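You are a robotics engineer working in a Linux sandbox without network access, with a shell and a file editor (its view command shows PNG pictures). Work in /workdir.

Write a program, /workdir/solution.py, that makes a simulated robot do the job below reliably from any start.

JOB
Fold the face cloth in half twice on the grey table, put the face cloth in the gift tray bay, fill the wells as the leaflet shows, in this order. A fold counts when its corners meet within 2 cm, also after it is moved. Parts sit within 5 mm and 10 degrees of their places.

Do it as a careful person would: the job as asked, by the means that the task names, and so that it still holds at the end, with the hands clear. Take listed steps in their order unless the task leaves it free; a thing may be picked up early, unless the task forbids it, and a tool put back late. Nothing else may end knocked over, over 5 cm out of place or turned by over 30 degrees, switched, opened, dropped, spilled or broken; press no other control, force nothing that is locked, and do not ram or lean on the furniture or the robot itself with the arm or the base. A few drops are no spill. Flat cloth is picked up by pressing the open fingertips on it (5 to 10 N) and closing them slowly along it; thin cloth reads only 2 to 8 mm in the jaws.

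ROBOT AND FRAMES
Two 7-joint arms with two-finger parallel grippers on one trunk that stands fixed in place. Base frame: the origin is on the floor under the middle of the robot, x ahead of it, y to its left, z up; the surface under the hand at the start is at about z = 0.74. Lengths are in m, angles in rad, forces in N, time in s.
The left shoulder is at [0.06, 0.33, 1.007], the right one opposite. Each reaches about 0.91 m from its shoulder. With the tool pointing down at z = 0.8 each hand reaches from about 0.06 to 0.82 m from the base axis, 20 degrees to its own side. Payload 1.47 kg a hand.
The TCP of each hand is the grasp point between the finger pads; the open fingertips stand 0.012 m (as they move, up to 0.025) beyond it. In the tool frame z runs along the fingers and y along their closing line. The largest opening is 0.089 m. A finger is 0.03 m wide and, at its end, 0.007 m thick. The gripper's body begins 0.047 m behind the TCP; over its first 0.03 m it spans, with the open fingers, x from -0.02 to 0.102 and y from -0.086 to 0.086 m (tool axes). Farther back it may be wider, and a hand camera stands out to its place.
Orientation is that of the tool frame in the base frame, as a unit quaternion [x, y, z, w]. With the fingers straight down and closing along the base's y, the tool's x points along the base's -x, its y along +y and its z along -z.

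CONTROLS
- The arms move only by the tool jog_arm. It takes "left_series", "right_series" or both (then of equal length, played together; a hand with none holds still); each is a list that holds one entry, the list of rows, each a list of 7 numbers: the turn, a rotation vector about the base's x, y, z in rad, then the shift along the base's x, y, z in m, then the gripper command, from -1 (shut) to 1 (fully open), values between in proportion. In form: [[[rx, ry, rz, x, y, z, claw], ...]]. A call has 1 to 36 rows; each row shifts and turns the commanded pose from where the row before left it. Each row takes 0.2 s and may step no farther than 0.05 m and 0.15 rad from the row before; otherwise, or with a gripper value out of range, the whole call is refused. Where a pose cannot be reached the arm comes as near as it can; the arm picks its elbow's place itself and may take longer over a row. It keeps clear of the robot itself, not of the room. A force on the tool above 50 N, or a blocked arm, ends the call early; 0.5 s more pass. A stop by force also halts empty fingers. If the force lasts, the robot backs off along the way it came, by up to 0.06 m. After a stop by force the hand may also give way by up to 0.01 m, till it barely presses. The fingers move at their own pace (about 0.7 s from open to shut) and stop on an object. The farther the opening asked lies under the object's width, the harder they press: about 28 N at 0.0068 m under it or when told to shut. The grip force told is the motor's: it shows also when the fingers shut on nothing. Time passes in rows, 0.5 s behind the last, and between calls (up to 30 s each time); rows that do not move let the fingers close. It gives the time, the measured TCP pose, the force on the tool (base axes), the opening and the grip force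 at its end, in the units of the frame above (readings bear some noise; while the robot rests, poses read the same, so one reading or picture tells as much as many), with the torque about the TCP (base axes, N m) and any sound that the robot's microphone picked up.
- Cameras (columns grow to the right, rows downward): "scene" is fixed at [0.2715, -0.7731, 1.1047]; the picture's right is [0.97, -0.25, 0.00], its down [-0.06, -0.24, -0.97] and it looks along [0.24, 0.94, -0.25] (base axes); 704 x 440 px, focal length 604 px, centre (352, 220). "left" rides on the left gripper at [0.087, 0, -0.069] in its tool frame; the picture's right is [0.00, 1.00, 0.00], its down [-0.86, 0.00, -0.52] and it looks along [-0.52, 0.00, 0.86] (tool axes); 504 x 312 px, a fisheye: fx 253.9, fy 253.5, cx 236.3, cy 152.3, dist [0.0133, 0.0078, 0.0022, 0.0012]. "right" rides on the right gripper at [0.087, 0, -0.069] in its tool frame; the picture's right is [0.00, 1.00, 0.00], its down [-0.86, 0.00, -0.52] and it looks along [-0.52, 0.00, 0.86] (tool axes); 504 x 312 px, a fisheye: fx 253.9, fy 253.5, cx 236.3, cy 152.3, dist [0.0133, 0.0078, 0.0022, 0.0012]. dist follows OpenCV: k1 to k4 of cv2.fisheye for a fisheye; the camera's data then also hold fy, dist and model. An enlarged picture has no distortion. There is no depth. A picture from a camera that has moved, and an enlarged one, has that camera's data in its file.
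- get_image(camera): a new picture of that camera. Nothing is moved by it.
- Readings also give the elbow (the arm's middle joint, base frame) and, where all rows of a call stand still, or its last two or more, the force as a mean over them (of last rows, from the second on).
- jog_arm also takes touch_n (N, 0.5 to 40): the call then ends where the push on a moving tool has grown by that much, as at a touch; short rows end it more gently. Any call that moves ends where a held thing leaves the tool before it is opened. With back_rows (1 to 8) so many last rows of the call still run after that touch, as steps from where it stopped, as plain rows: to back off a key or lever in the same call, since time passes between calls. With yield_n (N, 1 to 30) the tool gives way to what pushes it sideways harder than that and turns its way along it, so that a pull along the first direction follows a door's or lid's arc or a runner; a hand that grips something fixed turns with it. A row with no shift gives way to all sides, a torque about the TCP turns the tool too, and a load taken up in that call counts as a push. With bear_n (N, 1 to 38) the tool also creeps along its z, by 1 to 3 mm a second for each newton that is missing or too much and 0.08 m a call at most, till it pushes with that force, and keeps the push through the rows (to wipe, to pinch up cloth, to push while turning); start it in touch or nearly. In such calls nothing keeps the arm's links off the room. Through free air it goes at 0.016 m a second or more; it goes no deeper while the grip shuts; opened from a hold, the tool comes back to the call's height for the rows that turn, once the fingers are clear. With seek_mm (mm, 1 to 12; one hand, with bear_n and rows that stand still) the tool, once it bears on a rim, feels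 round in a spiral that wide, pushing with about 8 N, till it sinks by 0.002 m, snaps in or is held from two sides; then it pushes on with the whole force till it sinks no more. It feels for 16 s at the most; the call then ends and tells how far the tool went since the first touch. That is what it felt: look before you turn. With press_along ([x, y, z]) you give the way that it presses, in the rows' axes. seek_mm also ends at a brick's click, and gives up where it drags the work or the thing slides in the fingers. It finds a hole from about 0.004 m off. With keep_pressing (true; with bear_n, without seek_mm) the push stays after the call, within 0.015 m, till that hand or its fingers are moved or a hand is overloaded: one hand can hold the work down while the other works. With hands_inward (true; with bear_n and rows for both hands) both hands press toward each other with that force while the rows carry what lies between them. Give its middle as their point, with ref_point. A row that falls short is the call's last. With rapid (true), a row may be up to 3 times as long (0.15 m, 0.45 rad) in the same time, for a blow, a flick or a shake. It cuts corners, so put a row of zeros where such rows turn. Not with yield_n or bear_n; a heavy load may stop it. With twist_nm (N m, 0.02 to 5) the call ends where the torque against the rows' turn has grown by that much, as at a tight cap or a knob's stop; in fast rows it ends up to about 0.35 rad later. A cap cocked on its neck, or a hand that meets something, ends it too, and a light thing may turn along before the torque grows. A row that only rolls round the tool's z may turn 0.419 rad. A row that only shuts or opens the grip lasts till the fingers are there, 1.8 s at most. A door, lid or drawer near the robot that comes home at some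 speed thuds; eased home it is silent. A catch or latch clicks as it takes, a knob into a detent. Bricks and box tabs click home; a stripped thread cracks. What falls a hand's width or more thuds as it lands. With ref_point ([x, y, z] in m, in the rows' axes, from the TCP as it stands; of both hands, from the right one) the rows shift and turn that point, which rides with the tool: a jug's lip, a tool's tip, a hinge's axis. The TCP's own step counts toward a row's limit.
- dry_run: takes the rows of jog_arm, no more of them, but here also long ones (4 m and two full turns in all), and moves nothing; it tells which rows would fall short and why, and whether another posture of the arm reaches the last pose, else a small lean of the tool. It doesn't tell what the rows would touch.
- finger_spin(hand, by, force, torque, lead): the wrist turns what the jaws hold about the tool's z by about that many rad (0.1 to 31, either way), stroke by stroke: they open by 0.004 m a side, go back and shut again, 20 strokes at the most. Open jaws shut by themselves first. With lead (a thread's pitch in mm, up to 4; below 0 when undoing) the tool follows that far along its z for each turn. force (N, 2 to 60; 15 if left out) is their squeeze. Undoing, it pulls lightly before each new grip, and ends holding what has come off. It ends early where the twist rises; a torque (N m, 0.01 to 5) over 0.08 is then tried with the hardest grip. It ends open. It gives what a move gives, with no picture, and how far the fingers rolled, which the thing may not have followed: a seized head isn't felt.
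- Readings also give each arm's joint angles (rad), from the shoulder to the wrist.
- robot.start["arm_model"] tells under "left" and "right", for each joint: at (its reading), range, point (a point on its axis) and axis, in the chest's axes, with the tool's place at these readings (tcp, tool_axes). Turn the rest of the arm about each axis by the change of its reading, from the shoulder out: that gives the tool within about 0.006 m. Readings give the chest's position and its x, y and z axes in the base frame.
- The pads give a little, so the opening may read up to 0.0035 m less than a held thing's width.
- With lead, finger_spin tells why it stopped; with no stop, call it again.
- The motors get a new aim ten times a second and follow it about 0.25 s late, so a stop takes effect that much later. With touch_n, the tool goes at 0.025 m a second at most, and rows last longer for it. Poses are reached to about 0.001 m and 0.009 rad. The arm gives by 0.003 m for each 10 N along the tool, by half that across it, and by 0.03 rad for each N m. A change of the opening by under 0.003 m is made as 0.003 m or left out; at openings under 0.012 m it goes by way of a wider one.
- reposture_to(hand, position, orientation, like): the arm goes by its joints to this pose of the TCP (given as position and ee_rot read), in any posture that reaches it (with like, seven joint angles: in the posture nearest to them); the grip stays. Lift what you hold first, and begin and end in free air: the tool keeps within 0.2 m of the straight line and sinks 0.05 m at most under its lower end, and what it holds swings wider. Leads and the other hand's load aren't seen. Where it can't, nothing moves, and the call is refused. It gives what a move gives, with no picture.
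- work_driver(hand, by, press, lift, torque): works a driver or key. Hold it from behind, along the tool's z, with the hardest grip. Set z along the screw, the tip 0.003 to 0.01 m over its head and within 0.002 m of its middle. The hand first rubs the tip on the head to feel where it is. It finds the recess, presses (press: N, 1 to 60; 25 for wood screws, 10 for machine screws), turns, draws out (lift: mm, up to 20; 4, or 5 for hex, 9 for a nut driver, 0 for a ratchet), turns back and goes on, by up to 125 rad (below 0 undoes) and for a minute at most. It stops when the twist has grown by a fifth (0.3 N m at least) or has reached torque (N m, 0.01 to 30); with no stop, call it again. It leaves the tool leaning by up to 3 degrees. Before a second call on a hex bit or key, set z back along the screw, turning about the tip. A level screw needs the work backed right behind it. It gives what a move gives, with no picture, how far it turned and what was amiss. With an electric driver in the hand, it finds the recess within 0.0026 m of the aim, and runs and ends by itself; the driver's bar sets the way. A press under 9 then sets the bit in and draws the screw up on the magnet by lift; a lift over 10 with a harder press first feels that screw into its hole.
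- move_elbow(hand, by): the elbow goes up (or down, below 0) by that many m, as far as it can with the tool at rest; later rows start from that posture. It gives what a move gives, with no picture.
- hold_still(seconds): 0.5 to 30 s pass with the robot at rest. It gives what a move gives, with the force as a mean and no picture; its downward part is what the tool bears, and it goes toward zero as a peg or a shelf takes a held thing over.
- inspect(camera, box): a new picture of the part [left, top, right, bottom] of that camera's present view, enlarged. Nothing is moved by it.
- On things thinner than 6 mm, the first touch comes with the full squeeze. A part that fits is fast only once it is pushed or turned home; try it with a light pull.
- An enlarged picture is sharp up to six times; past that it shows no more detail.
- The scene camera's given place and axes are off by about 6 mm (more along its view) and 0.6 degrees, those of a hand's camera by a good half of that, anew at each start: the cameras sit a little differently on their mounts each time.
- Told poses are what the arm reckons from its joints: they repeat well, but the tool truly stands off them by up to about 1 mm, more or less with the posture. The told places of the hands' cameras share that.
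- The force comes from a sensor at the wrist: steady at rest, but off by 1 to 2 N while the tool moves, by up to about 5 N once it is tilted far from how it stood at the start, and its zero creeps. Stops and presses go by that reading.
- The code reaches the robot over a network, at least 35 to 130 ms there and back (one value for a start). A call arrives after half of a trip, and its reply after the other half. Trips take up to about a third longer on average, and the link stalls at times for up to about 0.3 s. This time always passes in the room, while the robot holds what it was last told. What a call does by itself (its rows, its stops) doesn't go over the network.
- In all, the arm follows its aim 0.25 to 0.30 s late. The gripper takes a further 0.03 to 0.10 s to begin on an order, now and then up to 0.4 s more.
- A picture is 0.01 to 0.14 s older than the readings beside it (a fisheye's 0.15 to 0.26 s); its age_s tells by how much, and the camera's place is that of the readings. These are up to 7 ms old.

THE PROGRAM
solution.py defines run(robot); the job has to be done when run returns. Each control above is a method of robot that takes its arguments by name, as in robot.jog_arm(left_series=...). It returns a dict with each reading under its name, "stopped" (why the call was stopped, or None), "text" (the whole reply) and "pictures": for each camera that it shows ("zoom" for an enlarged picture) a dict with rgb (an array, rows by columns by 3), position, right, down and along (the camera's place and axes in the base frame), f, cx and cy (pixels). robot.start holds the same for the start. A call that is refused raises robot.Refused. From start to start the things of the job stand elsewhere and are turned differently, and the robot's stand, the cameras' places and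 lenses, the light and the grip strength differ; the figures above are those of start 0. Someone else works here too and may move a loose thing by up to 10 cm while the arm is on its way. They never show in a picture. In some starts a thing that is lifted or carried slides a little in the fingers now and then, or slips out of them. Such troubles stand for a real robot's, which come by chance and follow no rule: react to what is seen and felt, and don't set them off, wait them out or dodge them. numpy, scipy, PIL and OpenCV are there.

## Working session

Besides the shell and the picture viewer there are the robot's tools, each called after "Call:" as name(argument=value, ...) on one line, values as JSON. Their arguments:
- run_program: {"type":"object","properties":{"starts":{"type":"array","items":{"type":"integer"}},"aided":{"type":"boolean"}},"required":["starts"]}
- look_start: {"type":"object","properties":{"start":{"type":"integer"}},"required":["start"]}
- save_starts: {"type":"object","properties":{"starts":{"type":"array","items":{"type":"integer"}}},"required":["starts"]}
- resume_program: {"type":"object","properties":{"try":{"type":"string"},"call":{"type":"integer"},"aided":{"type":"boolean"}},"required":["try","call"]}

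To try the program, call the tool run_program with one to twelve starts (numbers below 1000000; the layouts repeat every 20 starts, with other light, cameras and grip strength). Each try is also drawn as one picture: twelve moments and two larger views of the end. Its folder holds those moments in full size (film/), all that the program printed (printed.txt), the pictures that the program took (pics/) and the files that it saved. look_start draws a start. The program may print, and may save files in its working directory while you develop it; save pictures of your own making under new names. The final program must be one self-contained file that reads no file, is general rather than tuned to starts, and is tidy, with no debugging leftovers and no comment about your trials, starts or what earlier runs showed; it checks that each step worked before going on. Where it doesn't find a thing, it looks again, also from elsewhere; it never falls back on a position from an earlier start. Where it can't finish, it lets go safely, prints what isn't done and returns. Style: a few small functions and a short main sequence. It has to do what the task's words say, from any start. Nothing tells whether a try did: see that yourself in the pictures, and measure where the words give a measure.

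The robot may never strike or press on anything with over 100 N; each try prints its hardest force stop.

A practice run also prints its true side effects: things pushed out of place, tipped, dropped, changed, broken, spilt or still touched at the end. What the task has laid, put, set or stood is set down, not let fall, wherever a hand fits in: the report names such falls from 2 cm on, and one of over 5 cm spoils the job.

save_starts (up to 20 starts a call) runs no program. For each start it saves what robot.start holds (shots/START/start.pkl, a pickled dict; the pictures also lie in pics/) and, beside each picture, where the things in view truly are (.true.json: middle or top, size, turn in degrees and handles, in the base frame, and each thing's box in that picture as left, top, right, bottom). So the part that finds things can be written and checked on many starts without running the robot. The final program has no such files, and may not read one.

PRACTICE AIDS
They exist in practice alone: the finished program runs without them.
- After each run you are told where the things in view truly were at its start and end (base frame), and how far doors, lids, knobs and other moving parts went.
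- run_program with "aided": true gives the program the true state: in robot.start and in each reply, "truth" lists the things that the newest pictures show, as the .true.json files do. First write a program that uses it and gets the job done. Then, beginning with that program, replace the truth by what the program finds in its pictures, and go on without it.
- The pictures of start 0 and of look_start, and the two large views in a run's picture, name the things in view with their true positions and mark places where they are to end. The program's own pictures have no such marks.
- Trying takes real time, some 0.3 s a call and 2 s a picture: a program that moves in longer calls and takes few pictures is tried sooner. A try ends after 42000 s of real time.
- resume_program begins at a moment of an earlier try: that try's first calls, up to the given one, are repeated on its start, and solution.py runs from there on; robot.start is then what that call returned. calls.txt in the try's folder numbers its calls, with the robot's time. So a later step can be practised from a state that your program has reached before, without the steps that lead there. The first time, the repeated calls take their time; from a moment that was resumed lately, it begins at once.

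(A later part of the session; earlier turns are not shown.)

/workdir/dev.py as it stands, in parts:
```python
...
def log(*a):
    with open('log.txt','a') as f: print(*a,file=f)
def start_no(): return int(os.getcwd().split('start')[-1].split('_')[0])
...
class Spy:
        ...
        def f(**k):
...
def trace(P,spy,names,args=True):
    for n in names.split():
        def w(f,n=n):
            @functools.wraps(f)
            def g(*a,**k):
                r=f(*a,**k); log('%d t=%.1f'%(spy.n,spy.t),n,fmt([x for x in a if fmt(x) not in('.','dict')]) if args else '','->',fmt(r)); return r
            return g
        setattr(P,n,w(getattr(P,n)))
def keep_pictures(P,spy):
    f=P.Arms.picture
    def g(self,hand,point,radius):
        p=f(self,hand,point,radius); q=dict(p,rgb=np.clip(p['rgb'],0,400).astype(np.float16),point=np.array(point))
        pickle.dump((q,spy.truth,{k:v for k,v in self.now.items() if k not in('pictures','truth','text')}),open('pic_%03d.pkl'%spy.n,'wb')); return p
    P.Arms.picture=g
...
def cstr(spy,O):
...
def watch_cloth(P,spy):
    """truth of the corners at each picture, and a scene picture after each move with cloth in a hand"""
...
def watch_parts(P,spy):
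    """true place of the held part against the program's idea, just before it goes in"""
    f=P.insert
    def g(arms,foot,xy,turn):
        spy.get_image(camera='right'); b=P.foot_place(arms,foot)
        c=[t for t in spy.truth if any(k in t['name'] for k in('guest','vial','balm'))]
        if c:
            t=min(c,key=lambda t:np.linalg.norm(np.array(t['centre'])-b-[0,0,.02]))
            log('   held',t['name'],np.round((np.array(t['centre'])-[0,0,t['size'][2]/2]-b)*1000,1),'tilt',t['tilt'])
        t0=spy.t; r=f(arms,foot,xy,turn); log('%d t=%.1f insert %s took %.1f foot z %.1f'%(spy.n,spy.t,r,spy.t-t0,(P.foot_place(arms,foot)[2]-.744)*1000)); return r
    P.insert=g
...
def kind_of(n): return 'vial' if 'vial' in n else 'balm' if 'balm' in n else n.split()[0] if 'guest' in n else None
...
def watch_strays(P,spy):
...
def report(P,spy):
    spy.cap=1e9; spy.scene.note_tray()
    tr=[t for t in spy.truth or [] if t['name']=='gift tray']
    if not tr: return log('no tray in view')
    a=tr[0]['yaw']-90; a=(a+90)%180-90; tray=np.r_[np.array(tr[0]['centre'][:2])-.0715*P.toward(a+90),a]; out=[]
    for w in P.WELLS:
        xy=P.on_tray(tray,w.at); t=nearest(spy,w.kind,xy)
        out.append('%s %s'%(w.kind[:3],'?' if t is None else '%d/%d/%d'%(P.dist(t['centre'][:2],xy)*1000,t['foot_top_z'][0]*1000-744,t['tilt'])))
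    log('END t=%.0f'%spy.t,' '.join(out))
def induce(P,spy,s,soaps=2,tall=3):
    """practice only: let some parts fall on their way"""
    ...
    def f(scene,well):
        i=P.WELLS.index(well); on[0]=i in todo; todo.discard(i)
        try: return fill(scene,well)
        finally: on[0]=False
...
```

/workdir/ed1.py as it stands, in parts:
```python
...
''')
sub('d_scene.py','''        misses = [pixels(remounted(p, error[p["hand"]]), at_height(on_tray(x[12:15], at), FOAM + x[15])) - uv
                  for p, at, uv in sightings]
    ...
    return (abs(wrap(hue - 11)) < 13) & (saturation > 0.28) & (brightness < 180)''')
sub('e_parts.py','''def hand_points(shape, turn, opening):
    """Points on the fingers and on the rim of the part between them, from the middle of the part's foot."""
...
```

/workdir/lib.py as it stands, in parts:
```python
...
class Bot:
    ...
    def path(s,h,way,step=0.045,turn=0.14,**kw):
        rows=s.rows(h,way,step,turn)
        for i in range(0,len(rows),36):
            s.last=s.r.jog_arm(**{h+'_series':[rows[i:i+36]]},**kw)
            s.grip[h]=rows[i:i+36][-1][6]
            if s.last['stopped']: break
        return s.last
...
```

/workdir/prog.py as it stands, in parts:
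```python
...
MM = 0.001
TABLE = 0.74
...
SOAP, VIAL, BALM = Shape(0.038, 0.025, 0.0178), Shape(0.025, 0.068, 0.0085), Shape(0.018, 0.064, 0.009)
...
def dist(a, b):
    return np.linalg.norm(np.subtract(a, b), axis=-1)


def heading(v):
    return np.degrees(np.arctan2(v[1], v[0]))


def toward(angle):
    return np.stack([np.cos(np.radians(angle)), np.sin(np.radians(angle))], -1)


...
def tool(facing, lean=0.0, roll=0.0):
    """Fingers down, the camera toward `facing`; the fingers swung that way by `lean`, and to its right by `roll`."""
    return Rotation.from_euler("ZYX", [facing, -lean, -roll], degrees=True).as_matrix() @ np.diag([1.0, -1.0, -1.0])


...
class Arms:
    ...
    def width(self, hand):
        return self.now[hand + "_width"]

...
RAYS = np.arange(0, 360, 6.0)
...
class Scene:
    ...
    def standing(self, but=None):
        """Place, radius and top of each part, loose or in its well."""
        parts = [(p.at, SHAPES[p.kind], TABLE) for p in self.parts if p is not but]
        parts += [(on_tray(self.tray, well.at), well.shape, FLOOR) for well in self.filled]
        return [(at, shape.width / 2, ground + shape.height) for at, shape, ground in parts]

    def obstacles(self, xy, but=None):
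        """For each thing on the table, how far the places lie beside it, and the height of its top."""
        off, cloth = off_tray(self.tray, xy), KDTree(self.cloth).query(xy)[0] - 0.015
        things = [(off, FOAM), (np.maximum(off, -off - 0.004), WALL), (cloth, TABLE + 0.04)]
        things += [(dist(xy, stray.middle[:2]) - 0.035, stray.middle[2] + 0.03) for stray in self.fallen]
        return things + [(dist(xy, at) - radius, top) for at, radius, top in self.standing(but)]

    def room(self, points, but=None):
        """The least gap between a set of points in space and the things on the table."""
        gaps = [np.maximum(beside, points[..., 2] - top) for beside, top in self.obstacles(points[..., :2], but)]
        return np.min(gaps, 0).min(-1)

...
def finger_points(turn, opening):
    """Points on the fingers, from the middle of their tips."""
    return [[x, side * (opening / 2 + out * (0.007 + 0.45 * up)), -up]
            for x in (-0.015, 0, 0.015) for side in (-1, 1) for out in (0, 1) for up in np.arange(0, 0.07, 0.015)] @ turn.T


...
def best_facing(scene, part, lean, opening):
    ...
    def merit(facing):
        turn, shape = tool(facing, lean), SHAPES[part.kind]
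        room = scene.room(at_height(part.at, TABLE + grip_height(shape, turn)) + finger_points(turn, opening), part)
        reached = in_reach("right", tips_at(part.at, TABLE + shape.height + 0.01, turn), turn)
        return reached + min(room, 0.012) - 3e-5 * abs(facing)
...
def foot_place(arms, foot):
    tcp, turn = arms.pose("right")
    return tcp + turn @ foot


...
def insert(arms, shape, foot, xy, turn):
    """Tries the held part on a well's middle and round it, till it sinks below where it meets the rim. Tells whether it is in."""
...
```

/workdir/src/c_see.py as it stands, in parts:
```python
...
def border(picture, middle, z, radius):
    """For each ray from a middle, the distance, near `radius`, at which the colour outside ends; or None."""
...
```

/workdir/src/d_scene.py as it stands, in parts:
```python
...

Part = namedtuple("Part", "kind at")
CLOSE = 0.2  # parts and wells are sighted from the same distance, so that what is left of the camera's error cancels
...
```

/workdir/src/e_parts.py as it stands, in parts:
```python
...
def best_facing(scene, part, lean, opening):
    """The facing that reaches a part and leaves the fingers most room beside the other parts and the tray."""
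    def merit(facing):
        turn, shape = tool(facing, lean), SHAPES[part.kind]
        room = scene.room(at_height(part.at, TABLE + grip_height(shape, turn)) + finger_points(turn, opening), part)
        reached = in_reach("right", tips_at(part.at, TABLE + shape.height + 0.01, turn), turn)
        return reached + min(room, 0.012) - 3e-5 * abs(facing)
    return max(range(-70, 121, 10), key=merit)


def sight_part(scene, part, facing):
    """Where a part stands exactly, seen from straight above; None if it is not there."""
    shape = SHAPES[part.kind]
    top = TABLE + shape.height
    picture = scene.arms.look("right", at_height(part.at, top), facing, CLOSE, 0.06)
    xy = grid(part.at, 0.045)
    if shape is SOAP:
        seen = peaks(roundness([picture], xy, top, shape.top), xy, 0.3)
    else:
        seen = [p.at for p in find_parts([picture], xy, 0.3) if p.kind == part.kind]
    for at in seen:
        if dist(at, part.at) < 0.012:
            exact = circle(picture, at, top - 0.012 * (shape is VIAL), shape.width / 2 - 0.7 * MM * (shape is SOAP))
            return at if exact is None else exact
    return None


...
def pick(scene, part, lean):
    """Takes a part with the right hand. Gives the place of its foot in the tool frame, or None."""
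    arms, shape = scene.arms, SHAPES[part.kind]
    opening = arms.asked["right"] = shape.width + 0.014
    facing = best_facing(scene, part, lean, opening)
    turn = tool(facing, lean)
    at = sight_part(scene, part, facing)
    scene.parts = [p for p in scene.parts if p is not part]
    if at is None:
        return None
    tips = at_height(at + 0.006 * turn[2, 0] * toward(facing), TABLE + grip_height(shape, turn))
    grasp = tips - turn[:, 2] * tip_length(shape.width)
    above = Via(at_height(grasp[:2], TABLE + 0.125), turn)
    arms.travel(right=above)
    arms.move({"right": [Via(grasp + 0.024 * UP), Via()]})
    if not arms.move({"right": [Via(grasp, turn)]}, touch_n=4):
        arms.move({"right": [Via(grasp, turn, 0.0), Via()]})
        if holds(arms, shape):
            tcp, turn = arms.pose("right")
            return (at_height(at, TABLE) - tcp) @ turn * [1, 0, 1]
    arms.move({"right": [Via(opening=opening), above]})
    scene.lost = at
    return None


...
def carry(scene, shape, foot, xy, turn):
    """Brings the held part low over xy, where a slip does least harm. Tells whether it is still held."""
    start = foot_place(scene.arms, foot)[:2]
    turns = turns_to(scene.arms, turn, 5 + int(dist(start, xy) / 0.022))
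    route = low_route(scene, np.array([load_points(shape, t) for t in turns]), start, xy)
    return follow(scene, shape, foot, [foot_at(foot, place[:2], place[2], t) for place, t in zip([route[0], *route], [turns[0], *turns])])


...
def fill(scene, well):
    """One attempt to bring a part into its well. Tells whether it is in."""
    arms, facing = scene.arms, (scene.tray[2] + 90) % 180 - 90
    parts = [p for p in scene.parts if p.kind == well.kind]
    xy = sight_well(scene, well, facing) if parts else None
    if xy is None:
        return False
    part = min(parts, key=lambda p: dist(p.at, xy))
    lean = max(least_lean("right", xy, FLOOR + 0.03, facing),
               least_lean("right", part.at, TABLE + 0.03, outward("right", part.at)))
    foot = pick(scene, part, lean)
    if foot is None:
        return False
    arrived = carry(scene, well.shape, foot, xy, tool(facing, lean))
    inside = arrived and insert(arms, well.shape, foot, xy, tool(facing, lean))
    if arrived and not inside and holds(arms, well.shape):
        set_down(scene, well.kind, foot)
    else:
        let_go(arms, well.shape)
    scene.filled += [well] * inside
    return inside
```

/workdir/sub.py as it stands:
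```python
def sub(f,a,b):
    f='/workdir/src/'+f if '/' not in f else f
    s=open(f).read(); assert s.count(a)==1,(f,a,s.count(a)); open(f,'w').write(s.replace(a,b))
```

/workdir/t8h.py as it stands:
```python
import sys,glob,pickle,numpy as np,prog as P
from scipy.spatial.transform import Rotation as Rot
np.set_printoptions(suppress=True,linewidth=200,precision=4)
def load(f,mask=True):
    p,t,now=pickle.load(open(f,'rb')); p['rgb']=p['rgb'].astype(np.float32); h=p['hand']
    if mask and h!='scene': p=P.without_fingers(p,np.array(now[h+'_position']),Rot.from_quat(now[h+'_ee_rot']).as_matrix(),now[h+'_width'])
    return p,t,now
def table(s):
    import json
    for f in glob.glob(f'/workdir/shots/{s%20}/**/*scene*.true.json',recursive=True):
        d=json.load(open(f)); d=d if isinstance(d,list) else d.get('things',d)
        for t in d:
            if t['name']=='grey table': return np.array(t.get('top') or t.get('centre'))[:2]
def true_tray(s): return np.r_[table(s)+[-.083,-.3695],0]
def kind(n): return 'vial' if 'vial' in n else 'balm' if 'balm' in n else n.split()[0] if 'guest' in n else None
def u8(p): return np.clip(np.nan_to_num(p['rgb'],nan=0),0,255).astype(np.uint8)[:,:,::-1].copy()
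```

```bash
cd /workdir; cat src/f_cloth.py
```

```text
# ---------------------------------------------------------------- seeing the cloth

SIDE = 0.275
Corner = namedtuple("Corner", "at inward index doubt")
Cloth = namedtuple("Cloth", "outline middle along length width folds ragged")


def cloth_outline(picture, near, within, z=TABLE + 0.004):
    """The outline of the largest yellow patch: anticlockwise, a point for each mm. None if there is no large one."""
    xy = grid(near, within)
    red, green, blue = np.moveaxis(np.nan_to_num(colours(picture, xy, z)), 2, 0)
    yellow = (red - blue > 0.28 * (red + 10)) & (green - blue > 0.62 * (red - blue)) & (green - blue < 1.5 * (red - blue))
    mask = cv2.morphologyEx(yellow.astype(np.uint8), cv2.MORPH_CLOSE, np.ones((3, 3)))
    contour = max(cv2.findContours(mask, cv2.RETR_EXTERNAL, cv2.CHAIN_APPROX_NONE)[0], key=cv2.contourArea, default=None)
    if contour is None or cv2.contourArea(contour) < 3000:
        return None
    line = gaussian_filter1d(xy[contour[:, 0, 1], contour[:, 0, 0]], 1.5, axis=0, mode="wrap")
    line = line[::int(np.sign(cross(line, np.roll(line, -1, 0)).sum()))]
    length = np.cumsum(dist(line, np.roll(line, 1, 0)))
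    return np.transpose([np.interp(np.arange(0, length[-1], MM), length, c, period=length[-1]) for c in line.T])


def straight(points):
    """Middle, direction and roughness of a run of points."""
    middle = points.mean(0)
    _, spread, axes = np.linalg.svd(points - middle, full_matrices=False)
    return middle, axes[0] * np.sign(axes[0] @ (points[-1] - points[0])), spread[1] / np.sqrt(len(points))


def find_corners(outline):
    """The corners of an outline. The cloth's own are sharp and square with straight sides: they leave little doubt."""
    def opening(u, v):
        return np.degrees(np.arctan2(cross(u, v), (u * v).sum(-1))) % 360

    angles = opening(np.roll(outline, -18, 0) - outline, np.roll(outline, 18, 0) - outline)
    corners = []
    for index in np.flatnonzero((angles < 135) & (-angles == maximum_filter1d(-angles, 31, mode="wrap"))):
        (p, u, rough_u), (q, v, rough_v) = (straight(outline[(index + way * np.arange(6, 45)) % len(outline)]) for way in (1, -1))
        if 25 < opening(u, v) < 150:
            tip = p + u * cross(q - p, v) / cross(u, v)
            blunt = dist(outline, tip).min()
            doubt = abs(opening(u, v) - 90) / 15 + blunt / 0.004 + max(rough_u, rough_v) / MM
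            corners.append(Corner(tip if blunt < 0.006 else outline[index], heading(u + v), index, doubt))
    return corners


def corner_near(outline, xy, within):
    corners = [c for c in find_corners(outline) if dist(c.at, xy) < within] if outline is not None else []
    return min(corners, key=lambda c: c.doubt, default=None)


def corner_pair(outline):
    """Two of the cloth's own corners with their whole edge lying open, the cloth to the left of it; or None."""
    corners = [c for c in find_corners(outline) if c.doubt < 2.6]
    pairs = []
    for a, b in permutations(corners, 2):
        length, angle = (b.index - a.index) % len(outline) * MM, heading(b.at - a.at)
        askew = max(abs(wrap(a.inward - angle - 45)), abs(wrap(b.inward - angle - 135)))
        if 0.7 * SIDE < length < 1.15 * SIDE and dist(a.at, b.at) > 0.6 * SIDE and askew < 55:
            pairs.append((a.doubt + b.doubt + abs(wrap(angle - 80)) / 45 + abs(length - SIDE) / 0.04, a, b))
    return min(pairs, key=lambda pair: pair[0])[1:] if pairs else None


def inner_edge(picture, outline):
    """How far inside its outline the cloth shows the dark edge of a layer."""
    xy = grid(outline.mean(0), 0.18)
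    light = np.nan_to_num(colours(picture, xy, TABLE + 0.015))[..., :2].mean(2)
    dark = light < 0.94 * cv2.morphologyEx(light, cv2.MORPH_CLOSE, np.ones((9, 9))) - 1
    inside = cv2.fillPoly(np.zeros(dark.shape, np.uint8), [np.rint((outline - xy[0, 0]) / MM).astype(np.int32)[:, ::-1]], 1)
    return np.sort(cv2.distanceTransform(inside, cv2.DIST_L2, 3) * dark, axis=None)[-25] * MM


def as_cloth(picture, outline, along):
    """The rectangle that the cloth fits, its length about `along` if it is square, and how often it is folded."""
    steps = np.roll(outline, -10, 0) - outline
    angle = np.degrees(np.angle(np.sum((steps[:, 0] + 1j * steps[:, 1]) ** 4))) / 4
    angle += 90 * np.round(wrap(along - angle) / 90)
    axes = toward(np.array([angle, angle + 90]))
    low, high = np.percentile(outline @ axes.T, [6, 94], axis=0)
    length, width = high - low
    if width > 1.5 * length:
        return as_cloth(picture, outline, (angle + 90) % 180)
    filled = cross(outline, np.roll(outline, -1, 0)).sum() / 2 / np.prod(np.ptp(outline @ axes.T, axis=0))
    fits = [filled > 0.85 and abs(length - SIDE / folds) < 0.022 and abs(width - SIDE / 2) < 0.018 for folds in (1, 2)]
    return Cloth(outline, (low + high) / 2 @ axes, angle, length, width, int(np.dot(fits, (1, 2))), inner_edge(picture, outline) > 0.028)


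def look_at_cloth(scene, near, along):
    """The cloth as seen from straight above. It is looked for round `near`, then further afield."""
    scene.arms.asked["left"] = OPEN
    for spot in (near, (0.5, 0.4), (0.55, 0.1), (0.65, 0.3), (0.5, -0.1)):
        for _ in range(3):
            picture = scene.arms.look("left", at_height(spot, TABLE), outward("left", spot) / 2, 0.42, 0.28, 25, 5)
            outline = cloth_outline(picture, spot, 0.27, TABLE + 0.01)
            if outline is None:
                break
            if abs(outline - spot).max() < 0.23:
                scene.note_cloth(outline)
                return as_cloth(picture, outline, along)
            spot = (outline.min(0) + outline.max(0)) / 2
    raise Trouble("the face cloth was not found")


# ---------------------------------------------------------------- folding the cloth

CORNER_INSET, CORNER_GAP = 0.02, 0.04
CORNER_LEAN = {"left": 0, "right": 30}
CORNER_BACK = {"left": (0.027, 0.010), "right": (0.047, 0.023)}
END_INSET, END_GAP, END_BACK = 0.028, 0.044, (0.064, 0.0045)
OVERHANG = 0.031


def fingers_at(xy, height, turn, opening=None):
    """The Via that puts the lowest edge of the fingertips over xy, at a height above the table."""
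    low_edge = 0.012 * unit(turn[:2, 0]) * (turn[2, 0] > 0.15)
    return Via(tips_at(xy + low_edge, TABLE + height, turn, opening or 0.01), turn, opening)


def reaching(hand, xy, height, facing, lean=0):
    """A turn of the hand, leaning at least by `lean`, in which it reaches a place."""
    return tool(facing, max(lean, least_lean(hand, xy + 0.012 * toward(facing), TABLE + height, facing)))


def pinch(arms, hand, xy, turn, gap, force=7, top=0.012):
    """Presses the open fingertips on the cloth and closes them along it. Tells whether cloth is in the jaws."""
    arms.move({hand: [fingers_at(xy, top + 0.03, turn, gap), fingers_at(xy, top, turn, gap), Via()]})
    arms.move({hand: [fingers_at(xy, -0.01, turn, gap)]}, touch_n=5)
    arms.move({hand: [Via(), Via(opening=0.0), Via()]}, bear_n=force, press_along=[0, 0, -1])
    return has_cloth(arms, hand)


def has_cloth(arms, hand):
    return arms.width(hand) > 0.0012


def release(arms, hands, gap):
    arms.move({hand: [Via(opening=gap), Via(), Via(arms.pose(hand)[0] + 0.09 * UP)] for hand in hands})


def release_toward(arms, angle, sweep=0.0):
    """Opens the left pinch toward an angle, where the cloth ends. The rear finger stays: it would drag the cloth back."""
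    stages = ((0, 0, 0.014), (0.007, 0, None), (0.014, 0, 0.029), (0.021, 0, 0.044), (0.021, 0, 0.056), (0.021, 0.005, None),
              (0.021 + sweep, 0.012, None), (0.021 + sweep, 0.08, None))
    tcp, _ = arms.pose("left")
    arms.move({"left": [Via(tcp + at_height(shift * toward(angle), rise), None, gap) for shift, rise, gap in stages]}, step=0.025)


def drag(scene, outline, about, shift, twist):
    """Slides the cloth by its leading part, so that the point `about` moves by `shift` and the rest trails flat."""
    arms, contour = scene.arms, outline.astype(np.float32)
    spots = grid(outline.mean(0), 0.15)[::5, ::5].reshape(-1, 2)
    depth = np.array([cv2.pointPolygonTest(contour, tuple(spot), True) for spot in spots])
    start = spots[((spots - about) @ unit(shift) - 3 * np.maximum(0.035 - depth, 0)).argmax()]
    end = about + shift + dist(start, about) * toward(heading(start - about) + twist)
    end[0] = max(end[0], scene.edge + 0.04)
    facing = heading(end - start) % 180 - 90
    turn = reaching("left", start, 0, facing)
    arms.travel(left=fingers_at(start, 0.12, turn, 0.05))
    if pinch(arms, "left", start, turn, 0.05, top=0.04):
        arms.move({"left": [fingers_at(start + 0.1 * (end - start), 0.03, turn),
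                            fingers_at(end, 0.025, reaching("left", end, 0, facing + twist))]}, step=0.035)
    release(arms, ["left"], 0.05)
    return outline.mean(0) + end - start


def shake_out(scene, outline, start):
    """Hangs the cloth from its likeliest corner and trails it over the table, which brings other corners to light."""
    arms, middle = scene.arms, outline.mean(0)
    tip = outline[dist(outline, middle).argmax()]
    corners = [c for c in find_corners(outline) if c.at[0] > scene.edge + 0.01 and off_tray(scene.tray, c.at) > 0.03]
    corner = min(corners + [Corner(tip, heading(middle - tip), 0, 9)], key=lambda c: c.doubt)
    xy = corner.at + CORNER_INSET * toward(corner.inward)
    turn = reaching("left", xy, 0, corner.inward % 180 - 90)
    arms.travel(left=fingers_at(xy, 0.12, turn, CORNER_GAP))
    if pinch(arms, "left", xy, turn, CORNER_GAP, top=0.03):
        stations = (((-0.03, 0), 0.36), ((-0.02, 0.1), 0.27), ((0.01, 0.22), 0.13), ((0.04, 0.33), 0.015))
        way = [fingers_at(xy, 0.05, turn), fingers_at((xy + middle) / 2, 0.25, turn)]
        arms.move({"left": way + [fingers_at(start + shift, height, tool(-15)) for shift, height in stations]}, step=0.04)
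    release(arms, ["left"], CORNER_GAP)
    return start + [0, 0.15]


def corner_turn(hand, xy, height, angle=90, lean=0):
    """How a hand stands at its end of an edge that runs at `angle`: it closes along its corner's diagonal."""
    return reaching(hand, xy, height, angle - (135 if hand == "left" else 45), max(lean, CORNER_LEAN[hand]))


def corner_hold(hand, xy, height, angle=90, lean=0, opening=None):
    return fingers_at(xy, height, corner_turn(hand, xy, height, angle, lean), opening)


def can_take(scene, right, left):
    angle = heading(left.at - right.at)
    return (abs(wrap(angle - 85)) < 30 and off_tray(scene.tray, right.at) > 0.04 and
            all(corner.at[0] > scene.edge + 0.02 and
                facing_and_lean(corner_turn(hand, corner.at + CORNER_INSET * toward(corner.inward), 0, angle))[1] < 50
                for hand, corner in (("right", right), ("left", left))))


def take_corners(arms, right, left):
    """Pinches up a corner with each hand, after a close look at it. Tells whether both are held."""
    corners, angle = {"right": right, "left": left}, heading(left.at - right.at)
    arms.travel(**{hand: corner_hold(hand, c.at, 0.14, angle, opening=CORNER_GAP) for hand, c in corners.items()})
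    arms.move({hand: [corner_hold(hand, c.at + CORNER_INSET * toward(c.inward), 0.055, angle, opening=CORNER_GAP), Via()]
               for hand, c in corners.items()})
    for hand, corner in corners.items():
        picture = arms.picture(hand, at_height(corner.at, TABLE), 0.08)
        corner = corner_near(cloth_outline(picture, corner.at, 0.1), corner.at, 0.02)
        if corner is None:
            return False
        xy = corner.at + CORNER_INSET * toward(corner.inward)
        if not pinch(arms, hand, xy, corner_turn(hand, xy, 0, angle), CORNER_GAP):
            return False
    return True


def spread(start, span, *stations, lean=0):
    """The ways of both hands, `span` apart, through stations given as (distance ahead of `start`, height)."""
    return {hand: [corner_hold(hand, start + [x, span * (hand == "left")], height, lean=lean) for x, height in stations]
            for hand in SHOULDER}


def both_hold(arms):
    return all(has_cloth(arms, hand) for hand in SHOULDER)


def lay_lower_half(arms, start):
    """Hangs the cloth taut from the held corners and lays its lower half on the table, from `start` toward the robot.
    Gives the distance of the hands and the places of the lower corners, or None."""
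    span = 0.75 * SIDE
    rise = {hand: [Via(arms.pose(hand)[0] + 0.03 * UP)] + way for hand, way in spread(start, span, (0, 0.15), (0.03, 0.29)).items()}
    if arms.move(rise, step=0.04) or not both_hold(arms):
        return None
    before = arms.pose("left")[0]
    taut = arms.move({"left": [Via(before + [0, 0.07, 0])]}, touch_n=2)
    span += arms.pose("left")[0][1] - before[1] - 0.005
    if not taut or not both_hold(arms):
        return None
    arms.move(spread(start, span, (0.04, 0.255), (-0.04, 0.21), (-0.11, 0.15), (-0.185, 0.085)), step=0.03)
    arms.move(spread(start, span, (-0.14, 0.095), (-0.11, 0.09), (-0.11, 0.09), lean=15), step=0.03)
    lower = {}
    for hand in SHOULDER:
        xy = start + [0.015, span + 0.014 if hand == "left" else -0.014]
        corner = corner_near(cloth_outline(arms.picture(hand, at_height(xy, TABLE), 0.1), xy, 0.1), xy, 0.05)
        if corner is None or not both_hold(arms):
            return None
        lower[hand] = corner.at
    return span, lower


def first_fold(arms, start):
    """Brings the held corners down on the lower ones and lets go; if those cannot be laid out, at least well on the table."""
    laid = lay_lower_half(arms, start) or both_hold(arms) and lay_lower_half(arms, start)
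    if not laid:
        arms.move(spread(start, 0.75 * SIDE, (0, 0.1), (0.04, 0.04)), step=0.03)
        return release(arms, SHOULDER, CORNER_GAP)
    span, lower = laid
    angle = heading(lower["left"] - lower["right"])
    ahead, inward = toward(angle - 90), {"right": toward(angle), "left": -toward(angle)}
    goal = {hand: lower[hand] - back * ahead + inset * inward[hand] for hand, (back, inset) in CORNER_BACK.items()}
    excess = max(dist(*goal.values()) - span - 0.006, 0)
    arms.move({hand: [corner_hold(hand, goal[hand] + excess / 2 * inward[hand] - back * ahead, height, angle)
                      for back, height in ((0.025, 0.06), (0.005, 0.03), (0, 0.012))] for hand in goal}, step=0.025)
    release(arms, SHOULDER, 0.018)


def open_and_fold(scene, cloth, start):
    """One step toward the first fold: shakes the cloth out, drags it within reach or folds it. Gives its new place."""
    arms, pair = scene.arms, corner_pair(cloth.outline)
    if pair is None:
        return shake_out(scene, cloth.outline, start)
    if not can_take(scene, *pair):
        twist = np.clip(wrap(80 - heading(pair[1].at - pair[0].at)), -45, 45)
        return drag(scene, cloth.outline, pair[0].at, start + [-0.01, -0.015] - pair[0].at, twist)
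    if take_corners(arms, *pair):
        first_fold(arms, start)
    else:
        release(arms, SHOULDER, CORNER_GAP)
    arms.travel(right=REST["right"])
    return start + [-0.05, 0.12]


def second_fold(arms, strip):
    """Pinches both layers in the middle of the strip's right end, and turns that over onto the left end."""
    ahead, turn = toward(strip.along), reaching("left", strip.middle, 0.08, strip.along - 90)
    start = strip.middle - ahead * (strip.length / 2 - END_INSET)
    end = strip.middle + ahead * (strip.length / 2 - END_BACK[0]) + END_BACK[1] * toward(strip.along - 90)
    arms.travel(left=fingers_at(start, 0.1, turn, END_GAP))
    for force in (7, 9, 10):
        if pinch(arms, "left", start, turn, END_GAP + (force - 7) * 2 * MM, force) and arms.width("left") > 0.0076:
            arc = [fingers_at(start + (end - start) * (2 * s + 1 - np.cos(np.pi * s)) / 4,
                              0.008 + 0.08 * np.sin(np.pi * s) + 0.02 * s, turn) for s in np.arange(1, 11) / 10]
            arms.move({"left": arc}, step=0.035)
            return release_toward(arms, strip.along, 0.035)
        release_toward(arms, strip.along + 180)


def smooth(arms, square):
    """Brushes over the folded cloth toward its open side, which turns over an end that lies folded back."""
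    ahead, turn = toward(square.along), reaching("left", square.middle, 0, square.along - 90)
    stations = ((-0.035, 0.1), (-0.035, 0.045), (-0.015, 0.029), (0.07, 0.027), (0.08, 0.09))
    way = [fingers_at(square.middle + shift * ahead, height, turn, 0.014) for shift, height in stations]
    arms.travel(left=way[0])
    arms.move({"left": way[1:]}, step=0.025)


def slide(arms, square, goal, facing, twist):
    """Slides the folded cloth under the open fingertips till its middle is at `goal`, and turns it by `twist`."""
    turn, there = reaching("left", square.middle, 0, facing), reaching("left", goal, 0, facing + twist)
    arms.travel(left=fingers_at(square.middle, 0.12, turn, OPEN))
    arms.move({"left": [fingers_at(square.middle, 0.04, turn, OPEN), Via()]})
    arms.move({"left": [fingers_at(square.middle, -0.005, turn, OPEN)]}, touch_n=3)
    height = arms.pose("left")[0][2] - fingers_at(square.middle, 0, turn, OPEN).tcp[2]
    arms.move({"left": [fingers_at(goal, height, there, OPEN), Via()]}, step=0.025, swing=0.12, bear_n=3, press_along=[0, 0, -1])
    arms.move({"left": [Via(arms.pose("left")[0] + 0.07 * UP)]})


def lower_finger_at(xy, height, turn, opening=0.0):
    """The Via that puts the tip of a rolled hand's lower finger over xy, at a height above the table."""
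    gap = max(opening, 0.01)
    return Via(at_height(xy, TABLE + height) + turn @ [0, gap / 2, -tip_length(gap)], turn, opening)


def take_open_side(scene, square):
    """Clamps all layers where the cloth's open side juts out over the table's edge. Tells whether they are held."""
    arms, turn = scene.arms, tool(90, 0, 60)
    xy = np.array([scene.edge - 0.008, (square.middle + toward(square.along) * square.length / 2)[1]])
    arms.travel(left=fingers_at(xy - [0.02, 0], 0.14, tool(90), 0.075))
    way = [lower_finger_at(xy - [back, 0], height, turn, 0.075) for back, height in ((0.05, 0.04), (0.05, -0.03), (0, -0.03), (0, -0.006))]
    if not arms.move({"left": way}, step=0.03) and arms.arrived("left", way[-1]):
        arms.move({"left": [lower_finger_at(xy, -0.003, turn, gap) for gap in (0.06, 0.045, 0.03, 0.015, 0, 0, 0)]})
        if arms.width("left") > 0.0075:
            return True
    arms.move({"left": [way[-1], *way[1::-1], fingers_at(xy, 0.14, tool(90), 0.075)]}, step=0.03)
    return False


def lay_in_bay(scene):
    """Lifts the clamped cloth off the table and lays it in the bay, its fold first."""
    arms, here = scene.arms, scene.arms.pose("left")[0][:2]

    def over_bay(along, height, roll):
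        xy = on_tray(scene.tray, np.add(BAY_MIDDLE, (0, along)))
        return within_reach("left", lower_finger_at(xy, height, tool(scene.tray[2], 0, roll)), at_height(xy, TABLE + height))

    way = [lower_finger_at(here + [ahead, 0], height, tool(90, 0, roll))
           for ahead, height, roll in ((0.025, 0.04, 50), (0.055, 0.095, 35), (0.1, 0.15, 20))]
    way += [over_bay(*station) for station in ((0.22, 0.15, 20), (-0.055, 0.145, 25), (-0.055, 0.145, 25))]
    if not arms.move({"left": way}, step=0.03) and has_cloth(arms, "left"):
        stations = ((-0.055, 0.115, 28), (-0.03, 0.095, 37), (0.005, 0.065, 46), (0.031, 0.04, 50), (0.036, 0.028, 50))
        arms.move({"left": [over_bay(*station) for station in stations] + [Via()]}, step=0.025)
    tcp, turn = arms.pose("left")
    free = tcp + 0.013 * turn[:, 1]
    arms.move({"left": [Via(free, None, 0.036), Via(), Via(free - 0.05 * turn[:, 2]), Via(free - 0.06 * turn[:, 2] + 0.06 * UP)]}, step=0.02)


def make_room(scene, start):
    """Accounts for all parts, lifting the cloth aside if one may be under it, and clears them off the folding place."""
    cloth = look_at_cloth(scene, start + [0.06, 0.04], 90)
    if scene.missing():
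        scene.arms.travel(left=REST["left"])
        scene.note_parts(scene.overview() + scene.all_round(scene.tray[:2] + [-0.18, 0.28]))
    if scene.missing():
        scene.arms.travel(right=REST["right"])
        scene.lost = cloth.middle
        cloth = look_at_cloth(scene, shake_out(scene, cloth.outline, start + [0, 0.13]), 90)
    scene.arms.travel(left=REST["left"])
    if scene.missing():
        tidy_up(scene)
    for _ in range(4):
        if not clear_away(scene, lambda xy, shape: start[1] - (0.06 if shape is SOAP else 0.12) - xy[..., 1]):
            tidy_up(scene)
    scene.arms.travel(right=REST["right"]._replace(opening=OPEN))
    return cloth.middle


def cloth_into_bay(scene):
    """Looks at the cloth and takes the step that is due, till it lies folded twice in the middle of the bay."""
    arms = scene.arms
    start = np.array([scene.edge + 0.145, scene.tray[1] + 0.355])
    near, along, smoothed = make_room(scene, start), 90, False
    for _ in range(24):
        cloth = look_at_cloth(scene, near, along)
        near, along, bay = cloth.middle, cloth.along, on_tray(scene.tray, BAY_MIDDLE)
        brink = np.array([scene.edge + cloth.length / 2 - OVERHANG, min(0.58, start[1] + 0.39)])
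        if cloth.folds == 2 and cloth.ragged and not smoothed:
            smooth(arms, cloth)
        elif cloth.folds == 0 or cloth.ragged:
            near, along = open_and_fold(scene, cloth, start), 90
        elif cloth.folds == 1:
            second_fold(arms, cloth)
        elif dist(near, bay) < 0.014:
            arms.travel(left=REST["left"])
            return True
        elif dist(near, bay) < 0.06:
            slide(arms, cloth, bay, (along + 45) % 90 - 45, (scene.tray[2] - along + 45) % 90 - 45)
        elif abs(near[0] - brink[0]) > 0.007 or abs(near[1] - brink[1]) > 0.03 or abs(wrap(along - 180)) > 8:
            slide(arms, cloth, brink, along % 360 - 180, 180 - along % 360)
            near, along = brink, 180
        else:
            scene.note_tray()
            arms.travel(right=REST["right"])
            if take_open_side(scene, cloth):
                lay_in_bay(scene)
                near, along = on_tray(scene.tray, BAY_MIDDLE), scene.tray[2] + 90
        smoothed = cloth.ragged
    raise Trouble("the face cloth would not fold")
```

```bash
cd /workdir; cat t31.py; cat sub.py build.sh; cat solution.py | head -50
```

```text
from t8h import *
import prog as P
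for d in sorted(glob.glob('runs/024_start*')+glob.glob('runs/023_start*')):
  o=[]
  for f in sorted(glob.glob(d+'/pic_*.pkl'))[10:]:
    p,t,now=load(f,False); pt=p['point']
    if abs(pt[2]-.765)>1e-6 or abs(P.dist(p['position'],pt)-.2)>.02: continue
    c=[x for x in t if 'guest' in x['name'] and P.dist(x['centre'][:2],pt[:2])<.01 and x['tilt']<3]
    if not c: continue
    at=P.circle(p,pt[:2],.765,.0183); fl=''
    if at is None: at=np.array(c[0]['centre'][:2]); fl='*'
    e=P.border(p,at,.765,.0183)
    if e is None: o.append('None'); continue
    e=np.clip(e-np.median(e),-.0007,.0007); w=e@P.toward(12*P.RAYS)/30
    o.append('%s%d(%.1f)%s'%(c[0]['name'][0],(P.heading(w)/12-c[0]['yaw']+15)%30-15,np.linalg.norm(w)*1000,fl))
  print(d[-8:],' '.join(o))
def sub(f,a,b):
    f='/workdir/src/'+f if '/' not in f else f
    s=open(f).read(); assert s.count(a)==1,(f,a,s.count(a)); open(f,'w').write(s.replace(a,b))
cd /workdir; cat src/*.py > prog.py; python3 -c "import prog"
import sys; sys.path.insert(0,'/workdir')
import prog as P, dev
from dev import *
def series(spy,arms,tag,xy=None):
    out=[];t=[]
    for k in range(6):
        if xy is not None:
            p=arms.picture('right',P.at_height(xy,P.FOAM),.13); c=P.circle(p,xy,*P.well_circle(P.WELLS[1],False))
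            out.append(np.r_[(c if c is not None else [np.nan]*2),p['position']])
        else: out.append(arms.pose('right')[0])
        t.append(spy.t)
        if k==0 and xy is not None: continue
        arms.now=spy.hold_still(seconds=.5)
    out=np.array(out); log(tag,' | '.join(' '.join('%.1f'%v for v in (o-out[-1])*1000) for o in out[:-1]))
def run(robot):
    spy=Spy(robot); arms=P.Arms(spy)
    arms.travel(left=P.REST['left']); tray=P.search_tray(arms); xy=P.on_tray(tray,P.WELLS[1].at)
    for facing in (90,0,-90,0):
        p=arms.look('right',P.at_height(xy,P.FOAM),facing,.2,.13); t=P.find_tray(p,tray,.025); at=P.on_tray(t,P.WELLS[1].at)
        log('first',fmt(P.circle(p,at,*P.well_circle(P.WELLS[1],False))-P.circle(arms.picture('right',P.at_height(xy,P.FOAM),.13),at,*P.well_circle(P.WELLS[1],False))))
        series(spy,arms,'look%d'%facing,at)
    for d in ([-.15,.05,.03],[.15,-.05,-.03],[-.12,-.1,0],[0,0,.05],[0,0,-.05]):
        a=arms.pose('right')[0]; arms.move({'right':[P.Via(a+d),P.Via()]},step=.03); series(spy,arms,'move'); log('   final err',fmt((arms.pose('right')[0]-a-d)*1000))
```

```bash
cd /workdir; cat > ed3.py <<'EOF'
from sub import sub
sub('d_scene.py','Part = namedtuple("Part", "kind at")','Part = namedtuple("Part", "kind at lobe", defaults=(None,))  # lobe: the heading of one of a soap\'s twelve lobes')
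sub('e_parts.py','''    """The facing that reaches a part and leaves the fingers most room beside the other parts and the tray."""''',
'''    """The facing that reaches a part and leaves the fingers most room beside the other things; square to a soap's lobes."""''')
sub('e_parts.py','''        return reached + min(room, 0.012) - 3e-5 * abs(facing)
    return max(range(-70, 121, 10), key=merit)
''','''        askew = 0 if part.lobe is None else abs((facing - part.lobe + 15) % 30 - 15)
        return reached + min(room, 0.012) - 3e-5 * abs(facing) - 2e-4 * askew
    return max(range(-70, 121, 5), key=merit)


def lobe_heading(picture, at):
    edge = border(picture, at, TABLE + SOAP.height, SOAP.width / 2 - 0.7 * MM)
    return None if edge is None else heading(np.clip(edge - np.median(edge), -0.7 * MM, 0.7 * MM) @ toward(12 * RAYS)) / 12
''')
sub('e_parts.py','''    """Where a part stands exactly, seen from straight above; None if it is not there."""''','''    """A part as it stands exactly, seen from straight above; None if it is not there."""''')
sub('e_parts.py','''            return at if exact is None else exact
''','''            at = at if exact is None else exact
            return Part(part.kind, at, lobe_heading(picture, at) if shape is SOAP else None)
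''')
sub('e_parts.py','''    facing = best_facing(scene, part, lean, opening)
    turn = tool(facing, lean)
    at = sight_part(scene, part, facing)
    scene.parts = [p for p in scene.parts if p is not part]
    if at is None:
        return None
''','''    scene.parts = [p for p in scene.parts if p is not part]
    part = sight_part(scene, part, best_facing(scene, part, lean, opening))
    if part is None:
        return None
    at, facing = part.at, best_facing(scene, part, lean, opening)
    turn = tool(facing, lean)
''')
sub('e_parts.py','''    arrived = carry(scene, well.shape, foot, xy, tool(facing, lean))
    inside''','''    scene.lost = xy
    arrived = carry(scene, well.shape, foot, xy, tool(facing, lean))
    inside''')
EOF
python ed3.py; grep -n "but" src/*.py; sh build.sh
```

```text
src/d_scene.py:168:    def standing(self, but=None):
src/d_scene.py:170:        parts = [(p.at, SHAPES[p.kind], TABLE) for p in self.parts if p is not but]
src/d_scene.py:174:    def obstacles(self, xy, but=None):
src/d_scene.py:179:        return things + [(dist(xy, at) - radius, top) for at, radius, top in self.standing(but)]
src/d_scene.py:181:    def room(self, points, but=None):
src/d_scene.py:183:        gaps = [np.maximum(beside, points[..., 2] - top) for beside, top in self.obstacles(points[..., :2], but)]
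```

```bash
cd /workdir; cat > ed3.py <<'EOF'
from sub import sub
sub('d_scene.py','def standing(self, but=None):','def standing(self):')
sub('d_scene.py',' for p in self.parts if p is not but]',' for p in self.parts]')
sub('d_scene.py','def obstacles(self, xy, but=None):','def obstacles(self, xy):')
sub('d_scene.py','self.standing(but)','self.standing()')
sub('d_scene.py','def room(self, points, but=None):','def room(self, points):')
sub('d_scene.py','self.obstacles(points[..., :2], but)','self.obstacles(points[..., :2])')
sub('e_parts.py','finger_points(turn, opening), part)','finger_points(turn, opening))')
sub('dev.py'.join(['/workdir/','']),'''    def g(arms,foot,xy,turn):
        spy.get_image(camera='right'); b=P.foot_place(arms,foot)''','''    def g(arms,shape,foot,xy,turn):
        spy.get_image(camera='right'); b=P.foot_place(arms,foot)''')
sub('/workdir/dev.py','''log('   held',t['name'],np.round((np.array(t['centre'])-[0,0,t['size'][2]/2]-b)*1000,1),'tilt',t['tilt'])
        t0=spy.t; r=f(arms,foot,xy,turn); log('%d t=%.1f insert %s took %.1f foot z %.1f'%(spy.n,spy.t,r,spy.t-t0,(P.foot_place(arms,foot)[2]-.744)*1000)); return r''',
'''held='%s w%.1f %s tilt %d'%(kind_of(t['name']),arms.width('right')*1000,np.round((np.array(t['centre'])-[0,0,t['size'][2]/2]-b)*1000,1),t['tilt'])
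        else: held='?'
        if spy.miss: xy=xy+spy.miss(); held+=' MISS'
        t0=spy.t; r=f(arms,shape,foot,xy,turn); log('   %d'%spy.n,held,'insert %s took %.1f foot z %.1f'%(r,spy.t-t0,(P.foot_place(arms,foot)[2]-.744)*1000)); return r
    spy.miss=None''')
sub('/workdir/dev.py',"""'%d/%d/%d'%(P.dist(t['centre'][:2],xy)*1000,t['foot_top_z'][0]*1000-744,t['tilt'])))""","""'%d/%d/%d'%(P.dist(t['centre'][:2],xy)*1000,t['foot_top_z'][0]*1000-744,t['tilt'])+('/y%d'%((t['yaw']-a+15)%30-15) if w.shape is P.SOAP else '')))""")
EOF
python ed3.py; sh build.sh
cat > solution.py <<'EOF'
import sys; sys.path.insert(0,'/workdir')
import functools, traceback
import prog as P, dev
from dev import *
def run(robot):
    spy=Spy(robot); s=start_no(); spy.cap=1500
    keep_pictures(P,spy); watch_cloth(P,spy); watch_strays(P,spy); watch_parts(P,spy)
    lc=P.look_at_cloth
    def look(scene,near,along):
        c=lc(scene,near,along); log('%d t=%.0f cloth folds %d rag %d L%d W%d a%d |'%(spy.n,spy.t,c.folds,c.ragged,c.length*1000,c.width*1000,c.along),cstr(spy,spy.O)); return c
    P.look_at_cloth=look
    trace(P,spy,'shake_out drag take_corners lay_lower_half second_fold smooth take_open_side make_room',args=False)
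    if s in (163,168): induce(P,spy,s,1,2)
    if s in (165,170):
        rng=np.random.default_rng(s); spy.miss=lambda: P.toward(rng.uniform(0,360))*rng.uniform(.002,.004)
    try: P.run(spy)
    except Cap: log('CAP')
    except Exception: log(traceback.format_exc())
    report(P,spy); log('cloth',cstr(spy,spy.O))
EOF
```

```text
(no output)
```

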